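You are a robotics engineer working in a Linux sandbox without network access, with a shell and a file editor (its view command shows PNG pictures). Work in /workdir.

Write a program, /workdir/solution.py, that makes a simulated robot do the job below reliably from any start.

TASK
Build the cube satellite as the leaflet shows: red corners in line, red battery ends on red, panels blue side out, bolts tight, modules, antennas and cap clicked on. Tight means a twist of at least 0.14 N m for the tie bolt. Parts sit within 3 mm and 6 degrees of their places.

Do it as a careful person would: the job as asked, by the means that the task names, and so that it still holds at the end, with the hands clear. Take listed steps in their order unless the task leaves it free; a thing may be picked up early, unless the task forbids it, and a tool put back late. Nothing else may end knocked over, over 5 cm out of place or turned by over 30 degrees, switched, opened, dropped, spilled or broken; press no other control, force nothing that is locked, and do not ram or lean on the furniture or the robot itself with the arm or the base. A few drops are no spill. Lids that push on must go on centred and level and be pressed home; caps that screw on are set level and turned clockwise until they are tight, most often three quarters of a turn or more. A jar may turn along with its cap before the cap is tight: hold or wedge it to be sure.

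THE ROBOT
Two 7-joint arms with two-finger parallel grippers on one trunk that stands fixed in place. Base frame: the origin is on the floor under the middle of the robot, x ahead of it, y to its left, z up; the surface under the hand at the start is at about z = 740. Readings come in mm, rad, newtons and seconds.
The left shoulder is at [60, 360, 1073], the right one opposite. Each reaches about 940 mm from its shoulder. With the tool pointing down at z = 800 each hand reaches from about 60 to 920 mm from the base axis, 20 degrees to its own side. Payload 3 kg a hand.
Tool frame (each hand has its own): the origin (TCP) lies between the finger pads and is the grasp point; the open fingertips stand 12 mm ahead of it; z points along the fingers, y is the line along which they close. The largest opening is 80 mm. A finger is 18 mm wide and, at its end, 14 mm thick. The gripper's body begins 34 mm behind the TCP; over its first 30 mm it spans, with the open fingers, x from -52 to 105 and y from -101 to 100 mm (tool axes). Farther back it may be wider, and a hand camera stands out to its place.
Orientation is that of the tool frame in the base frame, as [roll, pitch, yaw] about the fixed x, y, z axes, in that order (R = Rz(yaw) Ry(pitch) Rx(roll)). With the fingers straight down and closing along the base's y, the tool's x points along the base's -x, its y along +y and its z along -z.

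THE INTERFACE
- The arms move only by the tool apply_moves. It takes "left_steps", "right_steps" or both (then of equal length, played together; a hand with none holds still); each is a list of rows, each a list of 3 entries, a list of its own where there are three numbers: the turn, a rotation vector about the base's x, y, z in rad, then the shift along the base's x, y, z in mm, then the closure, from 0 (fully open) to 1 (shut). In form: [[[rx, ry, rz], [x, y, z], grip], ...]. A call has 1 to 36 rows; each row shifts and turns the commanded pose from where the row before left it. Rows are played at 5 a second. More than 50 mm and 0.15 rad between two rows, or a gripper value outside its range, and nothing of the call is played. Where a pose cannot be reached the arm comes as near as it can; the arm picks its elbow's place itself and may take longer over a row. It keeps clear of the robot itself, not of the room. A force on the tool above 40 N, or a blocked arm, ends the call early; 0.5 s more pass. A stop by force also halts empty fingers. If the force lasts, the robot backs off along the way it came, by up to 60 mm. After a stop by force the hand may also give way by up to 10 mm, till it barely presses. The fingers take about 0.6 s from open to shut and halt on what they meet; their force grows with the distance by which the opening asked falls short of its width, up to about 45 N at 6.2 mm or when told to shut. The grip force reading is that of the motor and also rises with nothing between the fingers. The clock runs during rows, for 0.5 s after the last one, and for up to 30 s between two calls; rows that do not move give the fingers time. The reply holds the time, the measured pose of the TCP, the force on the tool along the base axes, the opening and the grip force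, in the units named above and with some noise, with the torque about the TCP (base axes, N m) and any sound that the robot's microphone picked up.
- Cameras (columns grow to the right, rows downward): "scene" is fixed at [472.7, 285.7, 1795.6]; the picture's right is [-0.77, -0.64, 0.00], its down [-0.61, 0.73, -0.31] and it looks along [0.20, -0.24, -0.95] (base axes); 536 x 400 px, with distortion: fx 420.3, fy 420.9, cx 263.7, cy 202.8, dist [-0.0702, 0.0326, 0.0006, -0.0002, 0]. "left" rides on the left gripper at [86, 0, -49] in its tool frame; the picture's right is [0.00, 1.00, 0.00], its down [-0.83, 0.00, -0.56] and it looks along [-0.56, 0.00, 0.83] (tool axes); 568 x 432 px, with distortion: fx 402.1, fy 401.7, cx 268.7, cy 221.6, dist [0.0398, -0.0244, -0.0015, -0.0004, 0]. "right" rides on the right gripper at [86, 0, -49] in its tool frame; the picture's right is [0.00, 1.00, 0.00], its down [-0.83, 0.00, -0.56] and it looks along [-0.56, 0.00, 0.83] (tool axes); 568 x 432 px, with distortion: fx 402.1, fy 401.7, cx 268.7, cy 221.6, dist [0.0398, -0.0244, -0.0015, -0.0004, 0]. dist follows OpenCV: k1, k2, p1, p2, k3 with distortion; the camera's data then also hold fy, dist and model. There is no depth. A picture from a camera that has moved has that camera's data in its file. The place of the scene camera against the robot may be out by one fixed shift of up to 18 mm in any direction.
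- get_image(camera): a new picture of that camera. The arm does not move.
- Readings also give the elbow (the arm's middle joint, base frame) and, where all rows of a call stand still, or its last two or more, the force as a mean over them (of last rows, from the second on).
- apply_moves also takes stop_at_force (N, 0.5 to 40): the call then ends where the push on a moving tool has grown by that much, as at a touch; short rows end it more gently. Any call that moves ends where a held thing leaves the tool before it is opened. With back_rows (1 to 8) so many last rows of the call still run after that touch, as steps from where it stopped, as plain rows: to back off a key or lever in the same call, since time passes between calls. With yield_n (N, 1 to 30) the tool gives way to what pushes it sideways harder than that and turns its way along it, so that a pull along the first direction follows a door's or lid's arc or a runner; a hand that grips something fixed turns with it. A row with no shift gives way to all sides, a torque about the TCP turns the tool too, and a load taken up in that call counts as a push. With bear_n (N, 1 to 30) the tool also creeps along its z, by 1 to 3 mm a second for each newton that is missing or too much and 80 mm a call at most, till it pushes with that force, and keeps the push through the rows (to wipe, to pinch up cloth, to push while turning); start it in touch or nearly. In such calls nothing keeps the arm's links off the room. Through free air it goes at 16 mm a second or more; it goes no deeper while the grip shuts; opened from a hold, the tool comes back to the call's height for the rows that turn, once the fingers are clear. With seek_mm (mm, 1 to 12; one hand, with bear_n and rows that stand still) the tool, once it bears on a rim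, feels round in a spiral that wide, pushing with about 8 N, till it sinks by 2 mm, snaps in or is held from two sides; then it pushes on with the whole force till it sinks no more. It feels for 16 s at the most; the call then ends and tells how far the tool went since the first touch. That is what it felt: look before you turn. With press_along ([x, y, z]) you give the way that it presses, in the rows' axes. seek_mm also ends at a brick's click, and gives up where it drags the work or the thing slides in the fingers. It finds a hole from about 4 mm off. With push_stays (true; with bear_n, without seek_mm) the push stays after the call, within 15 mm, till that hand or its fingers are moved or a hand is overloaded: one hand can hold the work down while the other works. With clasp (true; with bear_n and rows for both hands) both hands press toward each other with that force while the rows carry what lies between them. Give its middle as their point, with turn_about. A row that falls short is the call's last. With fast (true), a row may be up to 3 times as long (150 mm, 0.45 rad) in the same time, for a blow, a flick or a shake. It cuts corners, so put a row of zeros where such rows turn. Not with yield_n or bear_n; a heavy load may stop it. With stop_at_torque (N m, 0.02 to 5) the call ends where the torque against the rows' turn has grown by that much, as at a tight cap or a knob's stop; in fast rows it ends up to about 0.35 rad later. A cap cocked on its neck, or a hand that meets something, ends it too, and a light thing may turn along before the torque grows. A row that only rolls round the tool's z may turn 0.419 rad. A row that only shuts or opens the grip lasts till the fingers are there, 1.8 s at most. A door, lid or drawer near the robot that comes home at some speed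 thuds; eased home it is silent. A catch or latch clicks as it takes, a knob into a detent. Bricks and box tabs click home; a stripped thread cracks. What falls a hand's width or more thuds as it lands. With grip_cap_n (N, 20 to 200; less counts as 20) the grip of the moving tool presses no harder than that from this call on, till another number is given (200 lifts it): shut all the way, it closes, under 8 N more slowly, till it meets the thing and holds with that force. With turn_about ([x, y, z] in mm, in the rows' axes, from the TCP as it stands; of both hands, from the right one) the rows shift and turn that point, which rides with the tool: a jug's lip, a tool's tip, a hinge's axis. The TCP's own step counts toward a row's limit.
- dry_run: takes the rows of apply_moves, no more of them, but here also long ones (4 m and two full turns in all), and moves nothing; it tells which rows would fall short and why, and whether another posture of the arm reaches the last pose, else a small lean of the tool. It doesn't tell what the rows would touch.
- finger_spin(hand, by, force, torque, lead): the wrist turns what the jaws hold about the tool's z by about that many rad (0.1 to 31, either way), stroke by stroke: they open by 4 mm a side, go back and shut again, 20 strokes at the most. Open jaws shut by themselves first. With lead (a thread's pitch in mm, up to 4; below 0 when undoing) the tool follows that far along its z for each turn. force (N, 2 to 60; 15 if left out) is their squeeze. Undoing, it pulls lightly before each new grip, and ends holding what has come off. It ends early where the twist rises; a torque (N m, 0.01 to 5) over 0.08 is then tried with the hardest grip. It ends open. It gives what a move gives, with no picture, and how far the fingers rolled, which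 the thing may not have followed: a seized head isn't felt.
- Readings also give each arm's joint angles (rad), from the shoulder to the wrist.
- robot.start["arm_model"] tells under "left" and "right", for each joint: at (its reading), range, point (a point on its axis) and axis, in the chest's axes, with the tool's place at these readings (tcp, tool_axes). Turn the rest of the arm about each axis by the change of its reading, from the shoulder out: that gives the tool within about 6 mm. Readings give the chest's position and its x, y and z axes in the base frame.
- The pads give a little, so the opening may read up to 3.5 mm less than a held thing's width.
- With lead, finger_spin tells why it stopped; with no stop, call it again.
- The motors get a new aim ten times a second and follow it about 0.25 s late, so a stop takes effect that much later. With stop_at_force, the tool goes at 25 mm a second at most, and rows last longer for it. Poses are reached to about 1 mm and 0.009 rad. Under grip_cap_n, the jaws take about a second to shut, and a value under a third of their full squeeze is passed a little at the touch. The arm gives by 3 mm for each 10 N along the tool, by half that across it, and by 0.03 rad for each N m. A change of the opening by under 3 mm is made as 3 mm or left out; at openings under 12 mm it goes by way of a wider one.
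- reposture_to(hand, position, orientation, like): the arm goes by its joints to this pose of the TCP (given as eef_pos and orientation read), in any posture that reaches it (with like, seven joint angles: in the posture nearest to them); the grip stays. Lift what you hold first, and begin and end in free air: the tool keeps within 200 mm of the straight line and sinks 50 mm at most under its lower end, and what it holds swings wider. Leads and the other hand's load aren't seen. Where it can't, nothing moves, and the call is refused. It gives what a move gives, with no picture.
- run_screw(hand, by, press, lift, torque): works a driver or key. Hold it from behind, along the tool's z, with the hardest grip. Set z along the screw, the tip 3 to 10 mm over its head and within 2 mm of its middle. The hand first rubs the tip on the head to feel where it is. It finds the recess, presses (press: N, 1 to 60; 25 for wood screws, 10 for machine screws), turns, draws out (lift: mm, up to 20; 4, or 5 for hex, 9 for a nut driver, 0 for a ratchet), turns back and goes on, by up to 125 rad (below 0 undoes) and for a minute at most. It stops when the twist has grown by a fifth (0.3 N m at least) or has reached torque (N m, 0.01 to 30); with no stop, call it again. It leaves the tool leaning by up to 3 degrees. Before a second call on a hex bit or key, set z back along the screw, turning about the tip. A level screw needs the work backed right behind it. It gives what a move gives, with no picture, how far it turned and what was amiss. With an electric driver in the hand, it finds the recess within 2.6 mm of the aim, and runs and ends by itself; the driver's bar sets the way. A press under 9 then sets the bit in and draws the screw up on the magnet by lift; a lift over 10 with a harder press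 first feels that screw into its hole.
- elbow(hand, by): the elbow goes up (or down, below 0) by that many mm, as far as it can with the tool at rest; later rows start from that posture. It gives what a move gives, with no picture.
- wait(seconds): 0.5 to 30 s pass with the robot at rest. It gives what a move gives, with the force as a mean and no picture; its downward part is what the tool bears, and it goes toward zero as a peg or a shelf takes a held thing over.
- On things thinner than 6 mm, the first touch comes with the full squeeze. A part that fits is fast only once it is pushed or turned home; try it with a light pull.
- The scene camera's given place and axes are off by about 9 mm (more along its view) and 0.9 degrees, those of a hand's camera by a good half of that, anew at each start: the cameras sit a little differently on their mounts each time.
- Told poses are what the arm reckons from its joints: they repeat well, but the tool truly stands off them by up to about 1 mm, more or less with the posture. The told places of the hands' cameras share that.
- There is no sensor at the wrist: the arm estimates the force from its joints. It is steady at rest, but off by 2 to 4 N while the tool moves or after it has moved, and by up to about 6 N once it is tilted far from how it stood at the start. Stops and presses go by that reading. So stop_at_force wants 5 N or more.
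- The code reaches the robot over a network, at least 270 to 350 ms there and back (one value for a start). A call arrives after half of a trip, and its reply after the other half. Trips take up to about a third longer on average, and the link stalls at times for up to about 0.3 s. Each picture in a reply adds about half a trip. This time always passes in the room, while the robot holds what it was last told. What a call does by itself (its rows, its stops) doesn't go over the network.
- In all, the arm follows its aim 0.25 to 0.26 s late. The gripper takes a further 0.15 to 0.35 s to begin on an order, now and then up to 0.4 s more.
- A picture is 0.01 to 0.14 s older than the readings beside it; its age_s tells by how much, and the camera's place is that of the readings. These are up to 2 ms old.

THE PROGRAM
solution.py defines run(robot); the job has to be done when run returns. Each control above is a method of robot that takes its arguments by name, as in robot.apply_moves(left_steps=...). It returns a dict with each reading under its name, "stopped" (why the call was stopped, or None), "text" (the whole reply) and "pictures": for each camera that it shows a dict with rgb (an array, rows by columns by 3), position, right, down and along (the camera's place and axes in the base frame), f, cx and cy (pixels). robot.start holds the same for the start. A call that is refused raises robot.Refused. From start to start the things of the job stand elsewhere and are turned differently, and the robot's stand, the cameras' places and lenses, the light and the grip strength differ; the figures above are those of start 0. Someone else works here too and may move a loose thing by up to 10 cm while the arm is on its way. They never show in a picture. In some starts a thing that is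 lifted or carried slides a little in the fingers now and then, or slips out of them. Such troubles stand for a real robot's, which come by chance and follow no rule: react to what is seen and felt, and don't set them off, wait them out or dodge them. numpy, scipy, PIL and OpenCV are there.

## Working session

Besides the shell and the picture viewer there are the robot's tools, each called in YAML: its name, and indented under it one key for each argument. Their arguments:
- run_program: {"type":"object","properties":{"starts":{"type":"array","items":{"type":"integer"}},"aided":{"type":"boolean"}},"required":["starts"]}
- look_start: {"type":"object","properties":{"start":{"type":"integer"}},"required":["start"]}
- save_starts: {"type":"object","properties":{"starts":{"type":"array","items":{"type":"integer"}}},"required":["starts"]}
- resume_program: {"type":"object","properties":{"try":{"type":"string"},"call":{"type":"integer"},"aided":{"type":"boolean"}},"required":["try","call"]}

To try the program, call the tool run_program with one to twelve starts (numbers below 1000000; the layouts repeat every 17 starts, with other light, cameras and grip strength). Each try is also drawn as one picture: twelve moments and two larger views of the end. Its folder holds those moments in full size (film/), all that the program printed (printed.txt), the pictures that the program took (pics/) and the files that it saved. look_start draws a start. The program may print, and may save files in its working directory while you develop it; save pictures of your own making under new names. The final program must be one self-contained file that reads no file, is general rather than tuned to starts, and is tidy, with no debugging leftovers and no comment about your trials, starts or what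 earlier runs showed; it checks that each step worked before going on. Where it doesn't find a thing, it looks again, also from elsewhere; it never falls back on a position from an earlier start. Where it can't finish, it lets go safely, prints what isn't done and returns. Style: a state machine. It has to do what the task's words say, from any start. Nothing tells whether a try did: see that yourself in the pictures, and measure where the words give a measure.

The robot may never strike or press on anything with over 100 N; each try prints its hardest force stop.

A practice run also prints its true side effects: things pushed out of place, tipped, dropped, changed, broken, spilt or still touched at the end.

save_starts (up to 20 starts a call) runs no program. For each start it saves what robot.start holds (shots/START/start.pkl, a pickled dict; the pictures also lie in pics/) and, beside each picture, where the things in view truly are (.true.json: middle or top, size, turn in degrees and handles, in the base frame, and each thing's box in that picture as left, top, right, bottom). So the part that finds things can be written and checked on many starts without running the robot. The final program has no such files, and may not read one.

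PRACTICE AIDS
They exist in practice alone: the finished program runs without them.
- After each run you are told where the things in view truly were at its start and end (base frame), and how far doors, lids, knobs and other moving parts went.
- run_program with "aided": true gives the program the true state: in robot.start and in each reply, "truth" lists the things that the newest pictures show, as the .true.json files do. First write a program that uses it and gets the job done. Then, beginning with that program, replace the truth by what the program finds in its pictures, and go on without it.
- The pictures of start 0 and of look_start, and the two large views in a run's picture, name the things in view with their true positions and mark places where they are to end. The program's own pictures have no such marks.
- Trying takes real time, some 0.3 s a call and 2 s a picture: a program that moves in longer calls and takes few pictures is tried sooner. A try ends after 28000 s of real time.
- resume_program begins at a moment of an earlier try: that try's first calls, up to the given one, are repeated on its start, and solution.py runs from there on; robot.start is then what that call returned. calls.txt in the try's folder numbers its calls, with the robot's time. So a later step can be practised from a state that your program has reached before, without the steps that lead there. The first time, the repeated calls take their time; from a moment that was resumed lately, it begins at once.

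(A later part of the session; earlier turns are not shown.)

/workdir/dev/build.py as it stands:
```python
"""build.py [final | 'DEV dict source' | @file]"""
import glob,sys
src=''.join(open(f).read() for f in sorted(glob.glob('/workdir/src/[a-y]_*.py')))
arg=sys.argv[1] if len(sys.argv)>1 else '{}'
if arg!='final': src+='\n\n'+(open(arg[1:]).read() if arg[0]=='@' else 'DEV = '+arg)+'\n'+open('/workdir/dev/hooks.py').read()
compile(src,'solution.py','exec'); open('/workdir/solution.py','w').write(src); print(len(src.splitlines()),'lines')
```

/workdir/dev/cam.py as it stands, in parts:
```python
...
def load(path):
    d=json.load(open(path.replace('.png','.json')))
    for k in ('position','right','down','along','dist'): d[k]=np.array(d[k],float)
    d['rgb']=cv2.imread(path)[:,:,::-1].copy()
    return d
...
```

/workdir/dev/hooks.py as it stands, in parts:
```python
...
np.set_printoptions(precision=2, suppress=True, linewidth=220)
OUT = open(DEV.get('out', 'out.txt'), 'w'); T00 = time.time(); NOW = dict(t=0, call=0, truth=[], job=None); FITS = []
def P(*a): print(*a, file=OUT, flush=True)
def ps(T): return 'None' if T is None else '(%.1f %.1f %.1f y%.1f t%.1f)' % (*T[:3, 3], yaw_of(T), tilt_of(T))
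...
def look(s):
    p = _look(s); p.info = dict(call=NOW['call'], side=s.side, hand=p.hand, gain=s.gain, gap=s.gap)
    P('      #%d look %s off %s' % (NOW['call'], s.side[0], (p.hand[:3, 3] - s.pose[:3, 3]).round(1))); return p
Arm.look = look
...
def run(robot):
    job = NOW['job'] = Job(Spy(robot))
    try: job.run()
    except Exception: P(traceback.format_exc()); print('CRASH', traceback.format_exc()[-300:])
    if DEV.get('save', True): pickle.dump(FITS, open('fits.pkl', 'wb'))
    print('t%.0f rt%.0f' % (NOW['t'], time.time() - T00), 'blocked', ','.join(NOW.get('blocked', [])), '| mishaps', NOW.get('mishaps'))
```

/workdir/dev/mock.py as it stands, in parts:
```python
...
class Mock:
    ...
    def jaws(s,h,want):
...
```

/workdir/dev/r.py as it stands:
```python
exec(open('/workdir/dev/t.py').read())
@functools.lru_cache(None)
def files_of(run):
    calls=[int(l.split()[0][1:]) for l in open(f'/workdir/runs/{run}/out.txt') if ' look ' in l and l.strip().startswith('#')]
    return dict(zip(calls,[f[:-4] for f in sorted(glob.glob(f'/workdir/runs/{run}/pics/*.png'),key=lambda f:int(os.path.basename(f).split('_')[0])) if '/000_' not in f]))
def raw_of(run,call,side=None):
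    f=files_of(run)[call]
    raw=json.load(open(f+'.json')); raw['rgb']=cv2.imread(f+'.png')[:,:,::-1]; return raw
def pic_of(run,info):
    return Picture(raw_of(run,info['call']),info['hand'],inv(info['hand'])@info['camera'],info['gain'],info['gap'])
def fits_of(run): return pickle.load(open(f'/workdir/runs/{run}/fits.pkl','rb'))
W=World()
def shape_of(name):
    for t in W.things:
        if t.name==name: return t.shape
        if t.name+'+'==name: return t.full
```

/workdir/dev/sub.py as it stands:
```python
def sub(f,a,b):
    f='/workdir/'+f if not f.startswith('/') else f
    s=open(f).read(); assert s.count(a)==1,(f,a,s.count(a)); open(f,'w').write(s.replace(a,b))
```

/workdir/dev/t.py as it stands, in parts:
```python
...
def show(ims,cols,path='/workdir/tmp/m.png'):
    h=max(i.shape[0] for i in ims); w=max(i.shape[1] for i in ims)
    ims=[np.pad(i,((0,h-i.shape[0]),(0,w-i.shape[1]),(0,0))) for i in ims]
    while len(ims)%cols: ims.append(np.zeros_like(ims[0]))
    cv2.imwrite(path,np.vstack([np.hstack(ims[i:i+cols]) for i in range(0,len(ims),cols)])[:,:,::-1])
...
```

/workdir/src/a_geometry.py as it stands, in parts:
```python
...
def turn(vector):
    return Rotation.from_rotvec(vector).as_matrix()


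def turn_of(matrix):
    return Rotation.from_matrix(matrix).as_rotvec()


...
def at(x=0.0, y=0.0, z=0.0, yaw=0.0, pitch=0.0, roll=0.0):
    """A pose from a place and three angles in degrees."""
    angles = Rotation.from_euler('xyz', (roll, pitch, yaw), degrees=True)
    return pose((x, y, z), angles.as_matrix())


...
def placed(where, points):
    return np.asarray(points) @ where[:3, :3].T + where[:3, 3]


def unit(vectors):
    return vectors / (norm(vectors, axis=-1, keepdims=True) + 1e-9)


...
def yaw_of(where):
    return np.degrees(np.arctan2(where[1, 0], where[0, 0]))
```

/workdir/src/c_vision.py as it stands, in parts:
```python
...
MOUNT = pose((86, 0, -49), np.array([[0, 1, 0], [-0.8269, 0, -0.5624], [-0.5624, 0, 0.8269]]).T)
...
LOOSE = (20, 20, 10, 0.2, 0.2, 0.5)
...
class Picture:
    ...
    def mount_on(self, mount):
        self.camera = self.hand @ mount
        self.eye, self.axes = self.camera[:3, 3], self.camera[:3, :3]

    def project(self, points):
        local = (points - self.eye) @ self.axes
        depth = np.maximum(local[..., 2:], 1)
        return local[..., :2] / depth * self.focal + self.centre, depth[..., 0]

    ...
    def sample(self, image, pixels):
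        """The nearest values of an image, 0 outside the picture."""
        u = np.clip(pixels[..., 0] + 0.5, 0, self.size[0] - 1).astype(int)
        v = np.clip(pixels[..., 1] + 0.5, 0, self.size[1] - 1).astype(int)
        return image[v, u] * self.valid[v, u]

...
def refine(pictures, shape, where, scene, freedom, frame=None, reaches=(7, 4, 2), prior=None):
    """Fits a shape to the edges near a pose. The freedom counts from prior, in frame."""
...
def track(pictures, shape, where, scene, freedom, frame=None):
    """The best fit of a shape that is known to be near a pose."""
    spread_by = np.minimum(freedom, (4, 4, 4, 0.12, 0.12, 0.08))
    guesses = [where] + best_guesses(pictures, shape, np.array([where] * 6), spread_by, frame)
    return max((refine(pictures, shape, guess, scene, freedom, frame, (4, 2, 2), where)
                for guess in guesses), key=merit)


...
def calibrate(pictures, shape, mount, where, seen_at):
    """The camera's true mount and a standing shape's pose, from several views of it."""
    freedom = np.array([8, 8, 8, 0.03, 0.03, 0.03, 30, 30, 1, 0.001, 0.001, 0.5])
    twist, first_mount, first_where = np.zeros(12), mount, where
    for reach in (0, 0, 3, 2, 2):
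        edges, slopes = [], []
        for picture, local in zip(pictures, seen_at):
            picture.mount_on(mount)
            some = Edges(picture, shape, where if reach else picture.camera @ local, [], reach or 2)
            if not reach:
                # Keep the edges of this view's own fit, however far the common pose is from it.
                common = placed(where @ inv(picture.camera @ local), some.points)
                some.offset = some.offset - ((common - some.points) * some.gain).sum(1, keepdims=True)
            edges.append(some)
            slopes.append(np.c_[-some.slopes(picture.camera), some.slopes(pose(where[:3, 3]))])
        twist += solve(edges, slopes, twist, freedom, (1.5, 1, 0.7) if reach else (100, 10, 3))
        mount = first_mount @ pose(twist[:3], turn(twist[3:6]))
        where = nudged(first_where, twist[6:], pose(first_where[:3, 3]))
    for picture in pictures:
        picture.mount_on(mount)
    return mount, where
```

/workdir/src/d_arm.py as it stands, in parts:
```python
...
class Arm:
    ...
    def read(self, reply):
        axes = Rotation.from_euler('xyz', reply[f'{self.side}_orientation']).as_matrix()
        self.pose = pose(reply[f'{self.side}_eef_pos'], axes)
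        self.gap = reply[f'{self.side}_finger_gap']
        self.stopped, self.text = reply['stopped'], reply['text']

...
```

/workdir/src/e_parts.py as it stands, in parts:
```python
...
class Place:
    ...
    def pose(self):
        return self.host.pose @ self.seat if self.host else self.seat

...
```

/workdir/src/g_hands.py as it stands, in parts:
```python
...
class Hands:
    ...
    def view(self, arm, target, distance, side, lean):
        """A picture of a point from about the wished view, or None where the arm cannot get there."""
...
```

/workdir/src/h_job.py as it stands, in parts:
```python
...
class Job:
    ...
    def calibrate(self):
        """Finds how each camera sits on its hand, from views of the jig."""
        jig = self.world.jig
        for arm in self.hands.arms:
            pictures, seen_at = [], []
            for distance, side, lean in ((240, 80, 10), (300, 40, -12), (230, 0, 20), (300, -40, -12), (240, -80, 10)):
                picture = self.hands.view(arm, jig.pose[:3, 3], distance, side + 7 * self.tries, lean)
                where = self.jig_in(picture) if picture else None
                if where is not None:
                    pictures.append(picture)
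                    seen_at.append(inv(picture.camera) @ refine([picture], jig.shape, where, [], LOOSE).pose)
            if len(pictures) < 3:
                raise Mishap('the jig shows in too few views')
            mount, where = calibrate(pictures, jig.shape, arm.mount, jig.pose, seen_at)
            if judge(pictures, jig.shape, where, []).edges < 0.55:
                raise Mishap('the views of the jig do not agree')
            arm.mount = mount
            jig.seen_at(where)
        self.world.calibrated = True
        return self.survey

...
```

View /workdir/tmp/m.png

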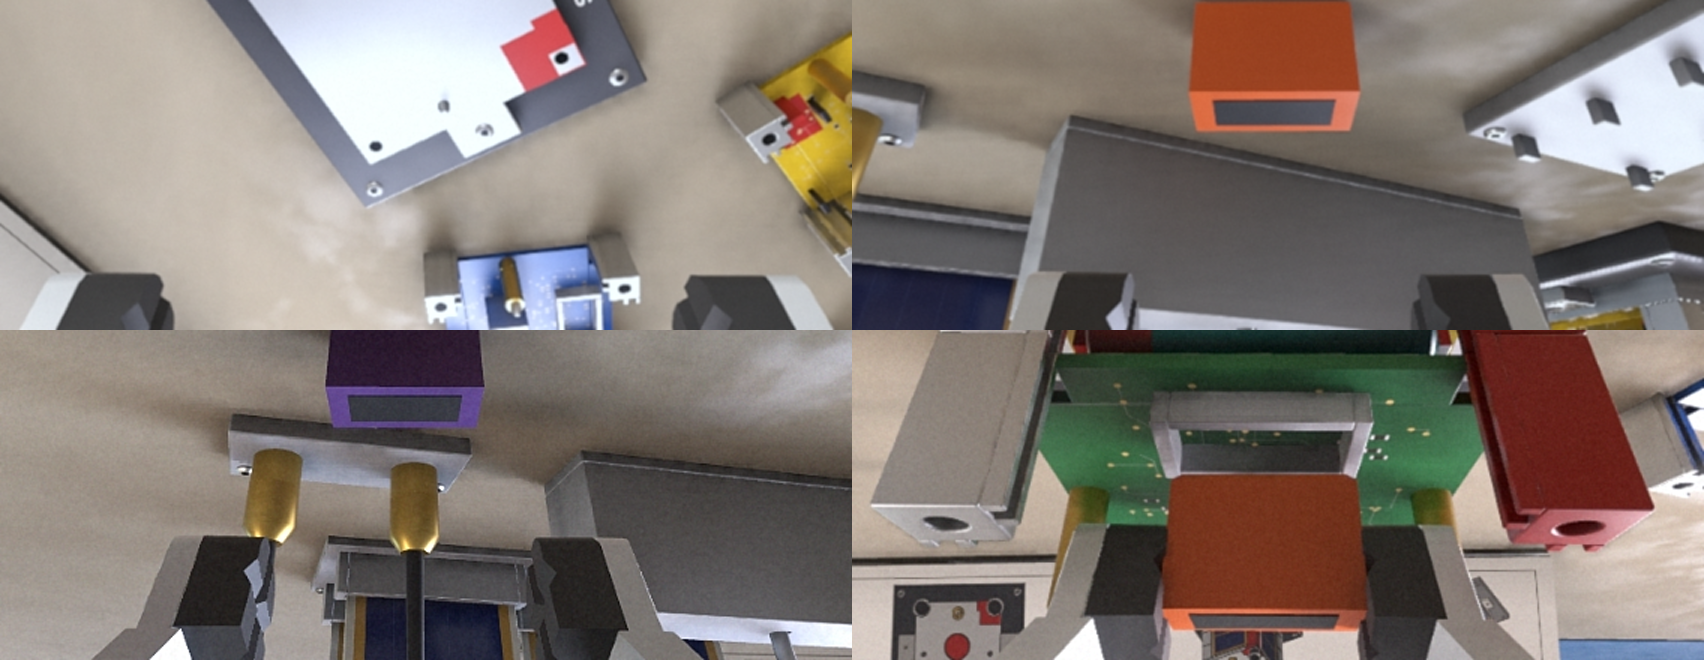

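```bash
cd /workdir; cat > dev/d1.py <<'EOF'
def _after(job, name, nxt):
    if name != 'survey' or not job.world.surveyed: return nxt
    w, H = job.world, job.hands
    for arm, names in zip(H.arms, (('yellow deck',), ('orange module',))):
        for n in names:
            t = [p for p in w.parts if p.name == n][0]; c = placed(t.pose, t.shape.centre)
            for dist, side, lean, off in ((150, 130, 0, 0), (170, 90, 20, 0), (150, 45, -15, 0), (150, 0, 0, 0), (330, 0, 0, 120), (330, 0, 0, -120), (200, 0, 30, 0), (200, 0, -25, 0), (150, -45, -15, 0), (170, -90, 20, 0), (150, -130, 0, 0), (260, -90, 0, 0), (260, 90, 0, 0)):
                H.view(arm, c + off * Y, dist, side, lean)
        H.view(arm, np.array([650, arm.sign * 20., 740]), 300, 0, 0)
        for gap in (60, 40, 20, 0): arm.jaws(gap); arm.look()
    return None
DEV = dict(after=_after)
EOF
python3 - <<'EOF'
exec(open('/workdir/dev/sub.py').read())
sub('src/h_job.py',"if len(pictures) < 3:","if len(pictures) < 1:")
sub('src/c_vision.py',"30, 30, 1, 0.001, 0.001, 0.5])","30, 30, 0.02, 0.0001, 0.0001, 0.5])")
sub('dev/hooks.py',"    P('      #%d look","    LOOKS.append(dict(p.info, camera=p.camera)); P('      #%d look")
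sub('dev/hooks.py',"FITS = []","FITS = []; LOOKS = []")
sub('dev/hooks.py',"    print('t%.0f rt%.0f'","    if DEV.get('save', True): pickle.dump(dict(looks=LOOKS, things=[(t.name, t.pose) for t in job.world.things]), open('looks.pkl', 'wb'))\n    print('t%.0f rt%.0f'")
EOF
python3 dev/build.py @dev/d1.py
```

```text
1753 lines
```

run_program:
  starts: [3,5,6,7,9]
  aided: true

```text
start 3: the program ran to its end; ended at 203 s after 101 calls; force stops 0; side effects: none; picture: runs/024_start3/film.png
truly, at the start (base frame, mm): yellow battery deck middle [619.0, 250.0, 757.0], turned -80.0 degrees; green computer deck middle [643.0, 448.0, 757.0], turned -103.0 degrees; blue radio deck middle [807.0, 290.0, 757.0], turned -111.0 degrees; top plate middle [801.0, 467.0, 751.0], turned -106.0 degrees; battery cell middle [609.0, -70.0, 755.0], turned -90.0 degrees; battery cell middle [651.0, -69.0, 755.0], turned -92.0 degrees; solar panel middle [820.0, -124.0, 785.0], turned -90.0 degrees; solar panel middle [820.0, -216.0, 785.0], turned -90.0 degrees; solar panel middle [868.0, -124.0, 785.0], turned -90.0 degrees; solar panel middle [870.0, -216.0, 785.0], turned -90.0 degrees; orange plug in module middle [654.0, -171.0, 750.0], turned -62.0 degrees; purple plug in module middle [598.0, -179.0, 750.0], turned -87.0 degrees; tie bolt middle [730.0, -50.0, 800.0], turned -90.0 degrees; tie bolt middle [730.0, -94.0, 800.0], turned -90.0 degrees; tie bolt middle [730.0, -138.0, 800.0], turned -90.0 degrees; tie bolt middle [730.0, -182.0, 800.0], turned -90.0 degrees
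truly, at the end (base frame, mm): yellow battery deck middle [619.0, 250.0, 757.0], turned -80.0 degrees; blue radio deck middle [807.0, 290.0, 757.0], turned -111.0 degrees; top plate middle [801.0, 467.0, 751.0], turned -106.0 degrees; battery cell middle [609.0, -70.0, 755.0], turned -90.0 degrees; battery cell middle [651.0, -69.0, 755.0], turned -92.0 degrees; solar panel middle [820.0, -124.0, 785.0], turned -90.0 degrees; solar panel middle [820.0, -216.0, 785.0], turned -90.0 degrees; solar panel middle [868.0, -124.0, 785.0], turned -90.0 degrees; solar panel middle [870.0, -216.0, 785.0], turned -90.0 degrees; orange plug in module middle [654.0, -171.0, 750.0], turned -62.0 degrees; purple plug in module middle [598.0, -179.0, 750.0], turned -87.0 degrees; tie bolt middle [730.0, -50.0, 800.0], turned -90.0 degrees; tie bolt middle [730.0, -94.0, 800.0], turned -90.0 degrees; tie bolt middle [730.0, -138.0, 800.0], turned -90.0 degrees; tie bolt middle [730.0, -182.0, 800.0], turned -90.0 degrees; whip antenna middle [730.0, -245.0, 783.0], turned -90.0 degrees
t202 rt261 blocked  | mishaps None

start 5: the program ran to its end; ended at 211 s after 101 calls; force stops 0; side effects: none; picture: runs/024_start5/film.png
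truly, at the start (base frame, mm): yellow battery deck middle [623.0, 253.0, 757.0], turned -91.0 degrees; green computer deck middle [632.0, 434.0, 757.0], turned -118.0 degrees; blue radio deck middle [750.0, 274.0, 757.0], turned -92.0 degrees; top plate middle [792.0, 446.0, 751.0], turned -89.0 degrees; battery cell middle [609.0, -70.0, 755.0], turned -90.0 degrees; battery cell middle [651.0, -70.0, 755.0], turned -90.0 degrees; solar panel middle [820.0, -124.0, 785.0], turned -90.0 degrees; solar panel middle [820.0, -216.0, 785.0], turned -90.0 degrees; solar panel middle [868.0, -124.0, 785.0], turned -90.0 degrees; solar panel middle [870.0, -216.0, 785.0], turned -90.0 degrees; orange plug in module middle [685.0, -216.0, 750.0], turned -101.0 degrees; purple plug in module middle [656.0, -147.0, 750.0], turned -118.0 degrees; tie bolt middle [730.0, -50.0, 800.0], turned -90.0 degrees; tie bolt middle [730.0, -94.0, 800.0], turned -90.0 degrees; tie bolt middle [730.0, -138.0, 800.0], turned -90.0 degrees; tie bolt middle [730.0, -182.0, 800.0], turned -90.0 degrees
truly, at the end (base frame, mm): yellow battery deck middle [623.0, 253.0, 757.0], turned -91.0 degrees; green computer deck middle [632.0, 434.0, 757.0], turned -118.0 degrees; blue radio deck middle [750.0, 274.0, 757.0], turned -92.0 degrees; top plate middle [792.0, 446.0, 751.0], turned -89.0 degrees; battery cell middle [609.0, -70.0, 755.0], turned -90.0 degrees; battery cell middle [651.0, -70.0, 755.0], turned -90.0 degrees; solar panel middle [820.0, -124.0, 785.0], turned -90.0 degrees; solar panel middle [820.0, -216.0, 785.0], turned -90.0 degrees; solar panel middle [868.0, -124.0, 785.0], turned -90.0 degrees; solar panel middle [870.0, -216.0, 785.0], turned -90.0 degrees;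 orange plug in module middle [685.0, -216.0, 750.0], turned -101.0 degrees; purple plug in module middle [656.0, -147.0, 750.0], turned -118.0 degrees; tie bolt middle [730.0, -50.0, 800.0], turned -90.0 degrees; tie bolt middle [730.0, -94.0, 800.0], turned -90.0 degrees; tie bolt middle [730.0, -138.0, 800.0], turned -90.0 degrees; tie bolt middle [730.0, -182.0, 800.0], turned -90.0 degrees
t210 rt267 blocked  | mishaps None

start 6: the program ran to its end; ended at 211 s after 103 calls; force stops 0; side effects: none; picture: runs/024_start6/film.png
truly, at the start (base frame, mm): yellow battery deck middle [648.0, 261.0, 757.0], turned -115.0 degrees; green computer deck middle [645.0, 460.0, 757.0], turned -102.0 degrees; blue radio deck middle [804.0, 275.0, 757.0], turned -105.0 degrees; top plate middle [802.0, 457.0, 751.0], turned -112.0 degrees; battery cell middle [609.0, -70.0, 755.0], turned -90.0 degrees; battery cell middle [651.0, -70.0, 755.0], turned -90.0 degrees; solar panel middle [820.0, -124.0, 785.0], turned -90.0 degrees; solar panel middle [820.0, -216.0, 785.0], turned -90.0 degrees; solar panel middle [868.0, -124.0, 785.0], turned -90.0 degrees; solar panel middle [870.0, -216.0, 785.0], turned -90.0 degrees; orange plug in module middle [618.0, -161.0, 750.0], turned -110.0 degrees; purple plug in module middle [668.0, -262.0, 750.0], turned -78.0 degrees; tie bolt middle [730.0, -50.0, 800.0], turned -90.0 degrees; tie bolt middle [730.0, -94.0, 800.0], turned -90.0 degrees; tie bolt middle [730.0, -138.0, 800.0], turned -90.0 degrees; tie bolt middle [730.0, -182.0, 800.0], turned -90.0 degrees
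truly, at the end (base frame, mm): yellow battery deck middle [648.0, 261.0, 757.0], turned -115.0 degrees; green computer deck middle [645.0, 460.0, 757.0], turned -102.0 degrees; blue radio deck middle [804.0, 275.0, 757.0], turned -105.0 degrees; top plate middle [802.0, 457.0, 751.0], turned -112.0 degrees; battery cell middle [609.0, -70.0, 755.0], turned -90.0 degrees; battery cell middle [651.0, -70.0, 755.0], turned -90.0 degrees; solar panel middle [820.0, -124.0, 785.0], turned -90.0 degrees; solar panel middle [820.0, -216.0, 785.0], turned -90.0 degrees; solar panel middle [868.0, -124.0, 785.0], turned -90.0 degrees; solar panel middle [870.0, -216.0, 785.0], turned -90.0 degrees; orange plug in module middle [618.0, -161.0, 750.0], turned -110.0 degrees; purple plug in module middle [668.0, -262.0, 750.0], turned -78.0 degrees; tie bolt middle [730.0, -50.0, 800.0], turned -90.0 degrees; tie bolt middle [730.0, -94.0, 800.0], turned -90.0 degrees; tie bolt middle [730.0, -138.0, 800.0], turned -90.0 degrees; tie bolt middle [730.0, -182.0, 800.0], turned -90.0 degrees
t210 rt250 blocked  | mishaps None

start 7: the program ran to its end; ended at 218 s after 103 calls; force stops 0; side effects: none; picture: runs/024_start7/film.png
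truly, at the start (base frame, mm): yellow battery deck middle [660.0, 298.0, 757.0], turned -66.0 degrees; green computer deck middle [673.0, 433.0, 757.0], turned -91.0 degrees; blue radio deck middle [871.0, 262.0, 757.0], turned -83.0 degrees; top plate middle [852.0, 421.0, 751.0], turned -113.0 degrees; battery cell middle [609.0, -70.0, 755.0], turned -90.0 degrees; battery cell middle [652.0, -66.0, 755.0], turned -90.0 degrees; solar panel middle [820.0, -124.0, 785.0], turned -90.0 degrees; solar panel middle [820.0, -216.0, 785.0], turned -90.0 degrees; solar panel middle [868.0, -124.0, 785.0], turned -90.0 degrees; solar panel middle [870.0, -216.0, 785.0], turned -90.0 degrees; orange plug in module middle [644.0, -183.0, 750.0], turned -90.0 degrees; purple plug in module middle [600.0, -231.0, 750.0], turned -111.0 degrees; tie bolt middle [730.0, -50.0, 800.0], turned -90.0 degrees; tie bolt middle [730.0, -94.0, 800.0], turned -90.0 degrees; tie bolt middle [730.0, -138.0, 800.0], turned -90.0 degrees; tie bolt middle [730.0, -182.0, 800.0], turned -90.0 degrees
truly, at the end (base frame, mm): yellow battery deck middle [660.0, 298.0, 757.0], turned -66.0 degrees; green computer deck middle [673.0, 433.0, 757.0], turned -91.0 degrees; blue radio deck middle [871.0, 262.0, 757.0], turned -83.0 degrees; top plate middle [852.0, 421.0, 751.0], turned -113.0 degrees; battery cell middle [609.0, -70.0, 755.0], turned -90.0 degrees; battery cell middle [652.0, -66.0, 755.0], turned -90.0 degrees; solar panel middle [820.0, -124.0, 785.0], turned -90.0 degrees; solar panel middle [820.0, -216.0, 785.0], turned -90.0 degrees; solar panel middle [868.0, -124.0, 785.0], turned -90.0 degrees; solar panel middle [870.0, -216.0, 785.0], turned -90.0 degrees; orange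 plug in module middle [644.0, -183.0, 750.0], turned -90.0 degrees; purple plug in module middle [600.0, -231.0, 750.0], turned -111.0 degrees; tie bolt middle [730.0, -50.0, 800.0], turned -90.0 degrees; tie bolt middle [730.0, -94.0, 800.0], turned -90.0 degrees; tie bolt middle [730.0, -138.0, 800.0], turned -90.0 degrees; tie bolt middle [730.0, -182.0, 800.0], turned -90.0 degrees
t217 rt276 blocked  | mishaps None

start 9: the program ran to its end; ended at 226 s after 103 calls; force stops 0; side effects: none; picture: runs/024_start9/film.png
truly, at the start (base frame, mm): yellow battery deck middle [631.0, 300.0, 757.0], turned -75.0 degrees; green computer deck middle [635.0, 472.0, 757.0], turned -116.0 degrees; blue radio deck middle [775.0, 294.0, 757.0], turned -108.0 degrees; top plate middle [863.0, 459.0, 751.0], turned -88.0 degrees; battery cell middle [609.0, -70.0, 755.0], turned -90.0 degrees; battery cell middle [651.0, -70.0, 755.0], turned -90.0 degrees; solar panel middle [820.0, -124.0, 785.0], turned -90.0 degrees; solar panel middle [820.0, -216.0, 785.0], turned -90.0 degrees; solar panel middle [868.0, -124.0, 785.0], turned -90.0 degrees; solar panel middle [870.0, -216.0, 785.0], turned -90.0 degrees; orange plug in module middle [670.0, -178.0, 750.0], turned -120.0 degrees; purple plug in module middle [577.0, -233.0, 750.0], turned -90.0 degrees; tie bolt middle [730.0, -50.0, 800.0], turned -90.0 degrees; tie bolt middle [730.0, -94.0, 800.0], turned -90.0 degrees; tie bolt middle [730.0, -138.0, 800.0], turned -90.0 degrees; tie bolt middle [730.0, -182.0, 800.0], turned -90.0 degrees
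truly, at the end (base frame, mm): yellow battery deck middle [631.0, 300.0, 757.0], turned -75.0 degrees; green computer deck middle [635.0, 472.0, 757.0], turned -116.0 degrees; blue radio deck middle [775.0, 294.0, 757.0], turned -108.0 degrees; top plate middle [863.0, 459.0, 751.0], turned -88.0 degrees; battery cell middle [609.0, -70.0, 755.0], turned -90.0 degrees; battery cell middle [651.0, -70.0, 755.0], turned -90.0 degrees; solar panel middle [820.0, -124.0, 785.0], turned -90.0 degrees; solar panel middle [820.0, -216.0, 785.0], turned -90.0 degrees; solar panel middle [868.0, -124.0, 785.0], turned -90.0 degrees; solar panel middle [870.0, -216.0, 785.0], turned -90.0 degrees; orange plug in module middle [670.0, -178.0, 750.0], turned -120.0 degrees; purple plug in module middle [577.0, -233.0, 750.0], turned -90.0 degrees; tie bolt middle [730.0, -50.0, 800.0], turned -90.0 degrees; tie bolt middle [730.0, -94.0, 800.0], turned -90.0 degrees; tie bolt middle [730.0, -138.0, 800.0], turned -90.0 degrees; tie bolt middle [730.0, -182.0, 800.0], turned -90.0 degrees
t225 rt286 blocked  | mishaps None
```

```bash
cd /workdir; cat > dev/ba2.py <<'EOF'
import os; os.environ['OMP_NUM_THREADS']=os.environ['OPENBLAS_NUM_THREADS']='1'
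exec(open('/workdir/dev/r.py').read())
from scipy.optimize import least_squares
def measure(run):
    d=pickle.load(open(f'runs/{run}/looks.pkl','rb')); out=[]
    things=[(n,T) for n,T in d['things'] if T is not None]
    last={s:[l for l in d['looks'] if l['side']==s][-1] for s in('left','right')}
    for l in d['looks']:
        if l['gap']<70: continue
        p=pic_of(run,l); p.mount_on(inv(last[l['side']]['hand'])@last[l['side']]['camera'])
        for n,T in things:
            if n in('cell','panel','bolt','antenna','cap'): continue
            sh=shape_of(n); scene=[(shape_of(m),U) for m,U in things if U is not T]
            if n in('bolt block','antenna stand','panel rack','cradle'): continue
            if p.sample(p.valid,p.project(placed(T,sh.skin))[0]).mean()<.95 or norm(T[:3,3]-p.eye)>480: continue
            f=track([p],sh,T,scene,LOOSE); f=refine([p],sh,f.pose,scene,LOOSE,reaches=(2,2))
            if f.edges>.6 and f.count>.25*len(sh.edge): out.append(dict(side=l['side'],call=l['call'],name=n,hand=l['hand'],local=inv(p.camera)@f.pose,edges=f.edges,T=T))
    pickle.dump(out,open(f'tmp/ba_{run}.pkl','wb'))
def solve_ba(ms,verbose=False):
    names=sorted({m['name'] for m in ms}); T0={m['name']:m['T'] for m in ms}
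    def unpack(x): return MOUNT@pose(x[:3],turn(x[3:6]/1000)),{n:at(*(T0[n][:3,3]+x[6+4*i:9+4*i]),yaw_of(T0[n])+x[9+4*i]) for i,n in enumerate(names)}
    def res(x,raw=False):
        M,T=unpack(x); r=[]
        for m in ms:
            sh=shape_of(m['name']); L=inv(m['hand']@M)@T[m['name']]; c=placed(L,sh.centre); c2=placed(m['local'],sh.centre)
            u=unit(c); e=c2-c; a=unit(np.cross(Y,u)); b=np.cross(u,a); rot=turn_of(L[:3,:3].T@m['local'][:3,:3])*1000; d=norm(c)
            v=np.r_[e@a,e@b,e@u,rot]; r.append(v if raw else v/np.r_[[.15+d*.0007]*2,d*.008,[25,25,8]])
        if raw: return np.array(r)
        return np.r_[np.ravel(r),[(T[n][2,3]-(762 if n=='jig' else 740))/.7 for n in names]]
    s=least_squares(res,np.zeros(6+4*len(names)),loss='soft_l1'); M,T=unpack(s.x); sd=np.sqrt(np.diag(inv(s.jac.T@s.jac)))[:6]
    return M,T,res(s.x,True),sd
if __name__=='__main__':
    for run in sys.argv[1:]:
        if not os.path.exists(f'tmp/ba_{run}.pkl'): measure(run)
        ms=pickle.load(open(f'tmp/ba_{run}.pkl','rb')); d=pickle.load(open(f'runs/{run}/looks.pkl','rb')); R={}
        for side in('left','right'):
            m=[q for q in ms if q['side']==side]; M,T,r,sd=solve_ba(m); l=[l for l in d['looks'] if l['side']==side][-1]; Q=inv(l['hand'])@l['camera']; R[side]=M
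            print(run,side,len(m),'BA',(M-MOUNT)[:3,3],1000*turn_of(MOUNT[:3,:3].T@M[:3,:3]),'sd',sd,'| quick',(Q-M)[:3,3],1000*turn_of(M[:3,:3].T@Q[:3,:3]))
            for n in T:
                k=np.array([q['name']==n for q in m]); print('     %-14s'%n,k.sum(),T[n][:3,3],'%.1f'%yaw_of(T[n]),'mean',r[k].mean(0),'sd',r[k].std(0))
        pickle.dump(R,open(f'tmp/mount_{run}.pkl','wb'))
EOF
python3 dev/ba2.py 024_start3 024_start5 024_start9 > tmp/a.txt & python3 dev/ba2.py 024_start6 024_start7 > tmp/b.txt; wait; cat tmp/a.txt; grep BA tmp/b.txt
```

```text
024_start3 left 35 BA [ 3.29 -2.83  6.7 ] [ 1.17 -2.4  -2.4 ] sd [0.21 0.29 0.33 1.02 0.88 1.  ] | quick [-1.51 -0.77 -0.19] [5.51 2.73 0.9 ]
     blue deck      5 [807.42 290.14 740.08] -21.3 mean [ 0.01 -0.03  0.98  1.59  0.13  0.04] sd [0.09 0.08 0.94 1.25 1.4  1.64]
     green deck     2 [642.79 448.55 740.03] -12.6 mean [ 0.01  0.01 -0.31 -1.56  3.2  -0.  ] sd [0.13 0.   0.01 0.35 1.19 0.66]
     jig            10 [770.8   99.96 762.4 ] -0.1 mean [ 0.01 -0.01  0.98 -4.6  -2.35 -0.  ] sd [0.19 0.21 1.45 3.04 4.66 1.74]
     orange module  1 [ 655.37 -171.83  740.16] 28.3 mean [ -0.02   0.04  -2.44 -11.59   2.75   0.  ] sd [0. 0. 0. 0. 0. 0.]
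     top plate      2 [800.8  467.84 740.24] -15.5 mean [ 0.02  0.04 -2.33  1.48  3.35  0.  ] sd [0.08 0.01 0.36 0.21 0.13 0.13]
     yellow deck    15 [619.81 250.27 740.08] 10.4 mean [-0.01 -0.01  0.49  0.2  -1.48  0.  ] sd [0.11 0.09 0.43 2.26 2.02 0.73]
024_start3 right 36 BA [-2.28 -0.38 -3.41] [ 4.94 -9.9  -1.31] sd [0.21 0.41 0.36 1.11 0.86 1.08] | quick [-0.33 -0.94 -0.74] [3.21 3.27 3.42]
     blue deck      2 [806.79 289.67 739.69] -21.4 mean [-0.04 -0.06  0.96  2.37  0.48  0.  ] sd [0.09 0.04 0.18 1.08 0.65 0.34]
     jig            5 [769.98  99.87 762.12] 0.0 mean [-0.03  0.03  1.16  2.63 -2.37 -0.08] sd [0.11 0.16 0.78 7.89 0.67 3.34]
     orange module  14 [ 653.65 -170.41  740.98] 28.3 mean [  0.02   0.08  -0.09  -0.96 -23.35   0.28] sd [ 0.11  0.44  0.7   9.31 44.41  5.29]
     purple module  14 [ 598.31 -178.91  740.98] 2.4 mean [ -0.04   0.06   0.17  -4.62 -17.74  -0.41] sd [ 0.22  0.48  0.87 16.56 58.01  4.44]
     yellow deck    1 [619.51 249.5  739.85] 10.3 mean [-0.02 -0.05  2.05  4.16 -2.21  0.  ] sd [0. 0. 0. 0. 0. 0.]
024_start5 left 41 BA [ 5.29  2.8  -2.19] [7.29 1.72 2.81] sd [0.21 0.31 0.34 0.99 0.83 0.91] | quick [-0.92  1.03  0.57] [ 3.36 -4.32 10.15]
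     blue deck      9 [750.3  274.87 740.43] -2.2 mean [-0.    0.01  0.77  0.32 -1.94 -0.  ] sd [0.17 0.24 0.63 0.79 1.09 1.33]
     green deck     3 [632.28 435.54 739.97] -28.0 mean [ 0.02 -0.01 -0.43  0.21 -0.16  0.01] sd [0.16 0.05 0.06 0.79 0.39 1.03]
     jig            10 [771.08 100.37 762.85] -0.1 mean [ 0.05  0.05  0.97 -4.86 -5.93  0.01] sd [0.29 0.19 1.07 5.98 5.04 2.01]
     purple module  1 [ 657.66 -147.51  740.09] 152.6 mean [-0.01  0.02 -1.12  7.64 35.99  0.01] sd [0. 0. 0. 0. 0. 0.]
     top plate      3 [792.54 447.52 740.83] 0.9 mean [ 0.03  0.09 -1.8   4.86 -1.79 -0.01] sd [0.21 0.08 2.63 2.02 1.94 1.66]
     yellow deck    15 [623.37 254.47 740.16] -0.6 mean [-0.05 -0.04  0.27 -0.29 -2.79 -0.  ] sd [0.16 0.24 0.26 2.33 2.05 1.06]
024_start5 right 35 BA [-2.26  2.79 -4.63] [-3.83  0.74  6.52] sd [0.29 0.45 0.38 1.28 1.09 0.99] | quick [-1.08 -2.58 -1.3 ] [ 4.07  9.23 -1.25]
     blue deck      1 [750.89 272.48 739.85] -2.2 mean [-0.01 -0.05  2.11  2.49  1.88 -0.  ] sd [0. 0. 0. 0. 0. 0.]
     jig            5 [771.3   98.81 761.54] -0.3 mean [-0.23 -0.    1.92 -1.47 -7.9  -0.89] sd [0.59 0.17 2.36 9.01 7.01 6.12]
     orange module  14 [ 685.5  -216.63  740.93] -11.2 mean [ 0.09  0.14 -0.19 16.67 -2.27 -0.11] sd [ 0.2   0.59  1.   45.44 47.93  2.98]
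     purple module  14 [ 656.16 -147.89  740.95] 152.3 mean [-0.05 -0.02 -0.15 -8.65 -2.25 -0.43] sd [ 0.15  0.14  0.62 10.29 20.83  5.07]
     yellow deck    1 [623.99 252.06 739.92] -0.8 mean [-0.01 -0.03  1.05 -0.85  1.78  0.  ] sd [0. 0. 0. 0. 0. 0.]
024_start9 left 34 BA [ 1.73 -2.2  -4.43] [-0.59  1.68 -3.91] sd [0.22 0.28 0.32 1.   0.88 0.98] | quick [-0.21  1.14  0.39] [ 0.71 -4.06 12.6 ]
     blue deck      7 [774.92 294.35 739.91] -18.0 mean [ 0.02 -0.03  1.38 -1.27 -1.31  0.05] sd [0.08 0.11 1.12 2.21 2.95 2.1 ]
     green deck     3 [634.22 473.01 739.89] -26.3 mean [-0.01 -0.01 -0.02  0.76  1.73  0.  ] sd [0.05 0.04 0.24 1.37 2.89 0.94]
     jig            8 [770.04 100.08 762.29] -0.0 mean [-0.01  0.03  1.06 -5.19 -2.95  0.01] sd [0.18 0.13 1.63 5.46 5.11 2.33]
     top plate      2 [862.98 459.62 740.06] 2.5 mean [-0.05  0.    1.28  3.84 -6.85 -0.  ] sd [0.21 0.06 1.78 2.74 0.17 0.74]
     yellow deck    14 [631.3  300.65 739.85] 15.3 mean [ 0.01 -0.01  0.28 -0.81 -0.56 -0.  ] sd [0.11 0.14 0.6  3.06 2.71 1.  ]
024_start9 right 31 BA [-2.99  1.79  8.95] [ 8.15 -0.05 -1.39] sd [0.27 0.51 0.44 1.44 0.97 1.2 ] | quick [-0.98 -1.33 -1.53] [4.25 4.48 2.11]
     blue deck      2 [775.08 293.43 739.37] -18.0 mean [-0.07 -0.12  1.21  2.29  0.61 -0.  ] sd [0.19 0.01 0.23 1.23 0.43 0.3 ]
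     jig            5 [770.15  99.75 761.44] 0.1 mean [-0.02 -0.02  0.99  6.18 -4.77 -0.17] sd [0.16 0.1  0.34 6.44 2.57 3.3 ]
     orange module  15 [ 669.8  -177.73  740.49] 150.4 mean [ 0.11  0.11  0.28 -9.63  9.6  -0.77] sd [ 0.44  0.41  0.95 18.54 74.05  6.72]
     purple module  8 [ 576.98 -232.46  740.62] 0.0 mean [  0.15   0.28   1.3   29.39 -43.16   2.75] sd [  0.58   1.04   4.2   80.03 108.37  10.89]
     yellow deck    1 [631.98 298.73 739.87] 15.3 mean [-0.02 -0.05  1.77  2.    0.38  0.  ] sd [0. 0. 0. 0. 0. 0.]
024_start6 left 41 BA [-0.92  4.15  0.07] [-2.04  5.33 -7.71] sd [0.2  0.29 0.32 0.97 0.83 0.81] | quick [-0.86 -0.61  0.45] [2.71 1.82 2.2 ]
024_start6 right 30 BA [ 2.21  0.18 -4.09] [ 4.88  1.61 -6.33] sd [0.3  0.48 0.43 1.31 1.16 1.32] | quick [-3.14 -0.16 -1.19] [ 6.73 -0.15  7.97]
024_start7 left 35 BA [ 0.73 -1.64  5.93] [ 5.6  -1.36  1.34] sd [0.25 0.33 0.39 1.2  1.01 1.36] | quick [-1.53  1.3  -0.59] [ 6.33 -5.51  4.14]
024_start7 right 37 BA [ 2.39  1.91 -2.63] [  3.2  -11.15   8.06] sd [0.22 0.36 0.34 1.06 0.89 0.99] | quick [-0.5  -2.85 -1.11] [ 3.44  9.08 -2.63]
```

```bash
cd /workdir; cat > dev/f1.py <<'EOF'
exec(open('/workdir/dev/r.py').read())
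ims=[]
for run in ['024_start3','024_start5','024_start6','024_start7','024_start9']:
    d=pickle.load(open(f'runs/{run}/looks.pkl','rb')); R=pickle.load(open(f'tmp/mount_{run}.pkl','rb'))
    for side in R:
        ls=[l for l in d['looks'] if l['side']==side and l['gap']>70]; ps=[pic_of(run,l) for l in ls]
        p=ps[0]; p.rgb=np.median([q.rgb for q in ps],axis=0); p.hand=np.eye(4); p.mount_on(R[side])
        # resample onto the finger's side face x=8.75 : y right, z up
        row=[]
        for s in (-1,1):
            y,z=np.meshgrid(s*np.arange(36,62,.1),np.arange(16,-6,-.1)); uv=np.float32(p.project(np.dstack([np.full_like(y,8.75),y,z]))[0])
            im=np.uint8(np.clip(cv2.remap(p.rgb,uv[...,0],uv[...,1],cv2.INTER_CUBIC)**.7*170,0,255))
            for yy in (40,50,54): im[::6,int((yy-36)*10)]=(255,0,0)
            for zz in (12,0): im[int((16-zz)*10),::6]=(255,0,0)
            row.append(im[:,::s])
        ims.append(np.hstack(row))
show(ims,2)
EOF
python3 dev/f1.py
```

```text
/workdir/dev/f1.py:12: RuntimeWarning: invalid value encountered in power
  im=np.uint8(np.clip(cv2.remap(p.rgb,uv[...,0],uv[...,1],cv2.INTER_CUBIC)**.7*170,0,255))
/workdir/dev/f1.py:12: RuntimeWarning: invalid value encountered in cast
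  im=np.uint8(np.clip(cv2.remap(p.rgb,uv[...,0],uv[...,1],cv2.INTER_CUBIC)**.7*170,0,255))
```

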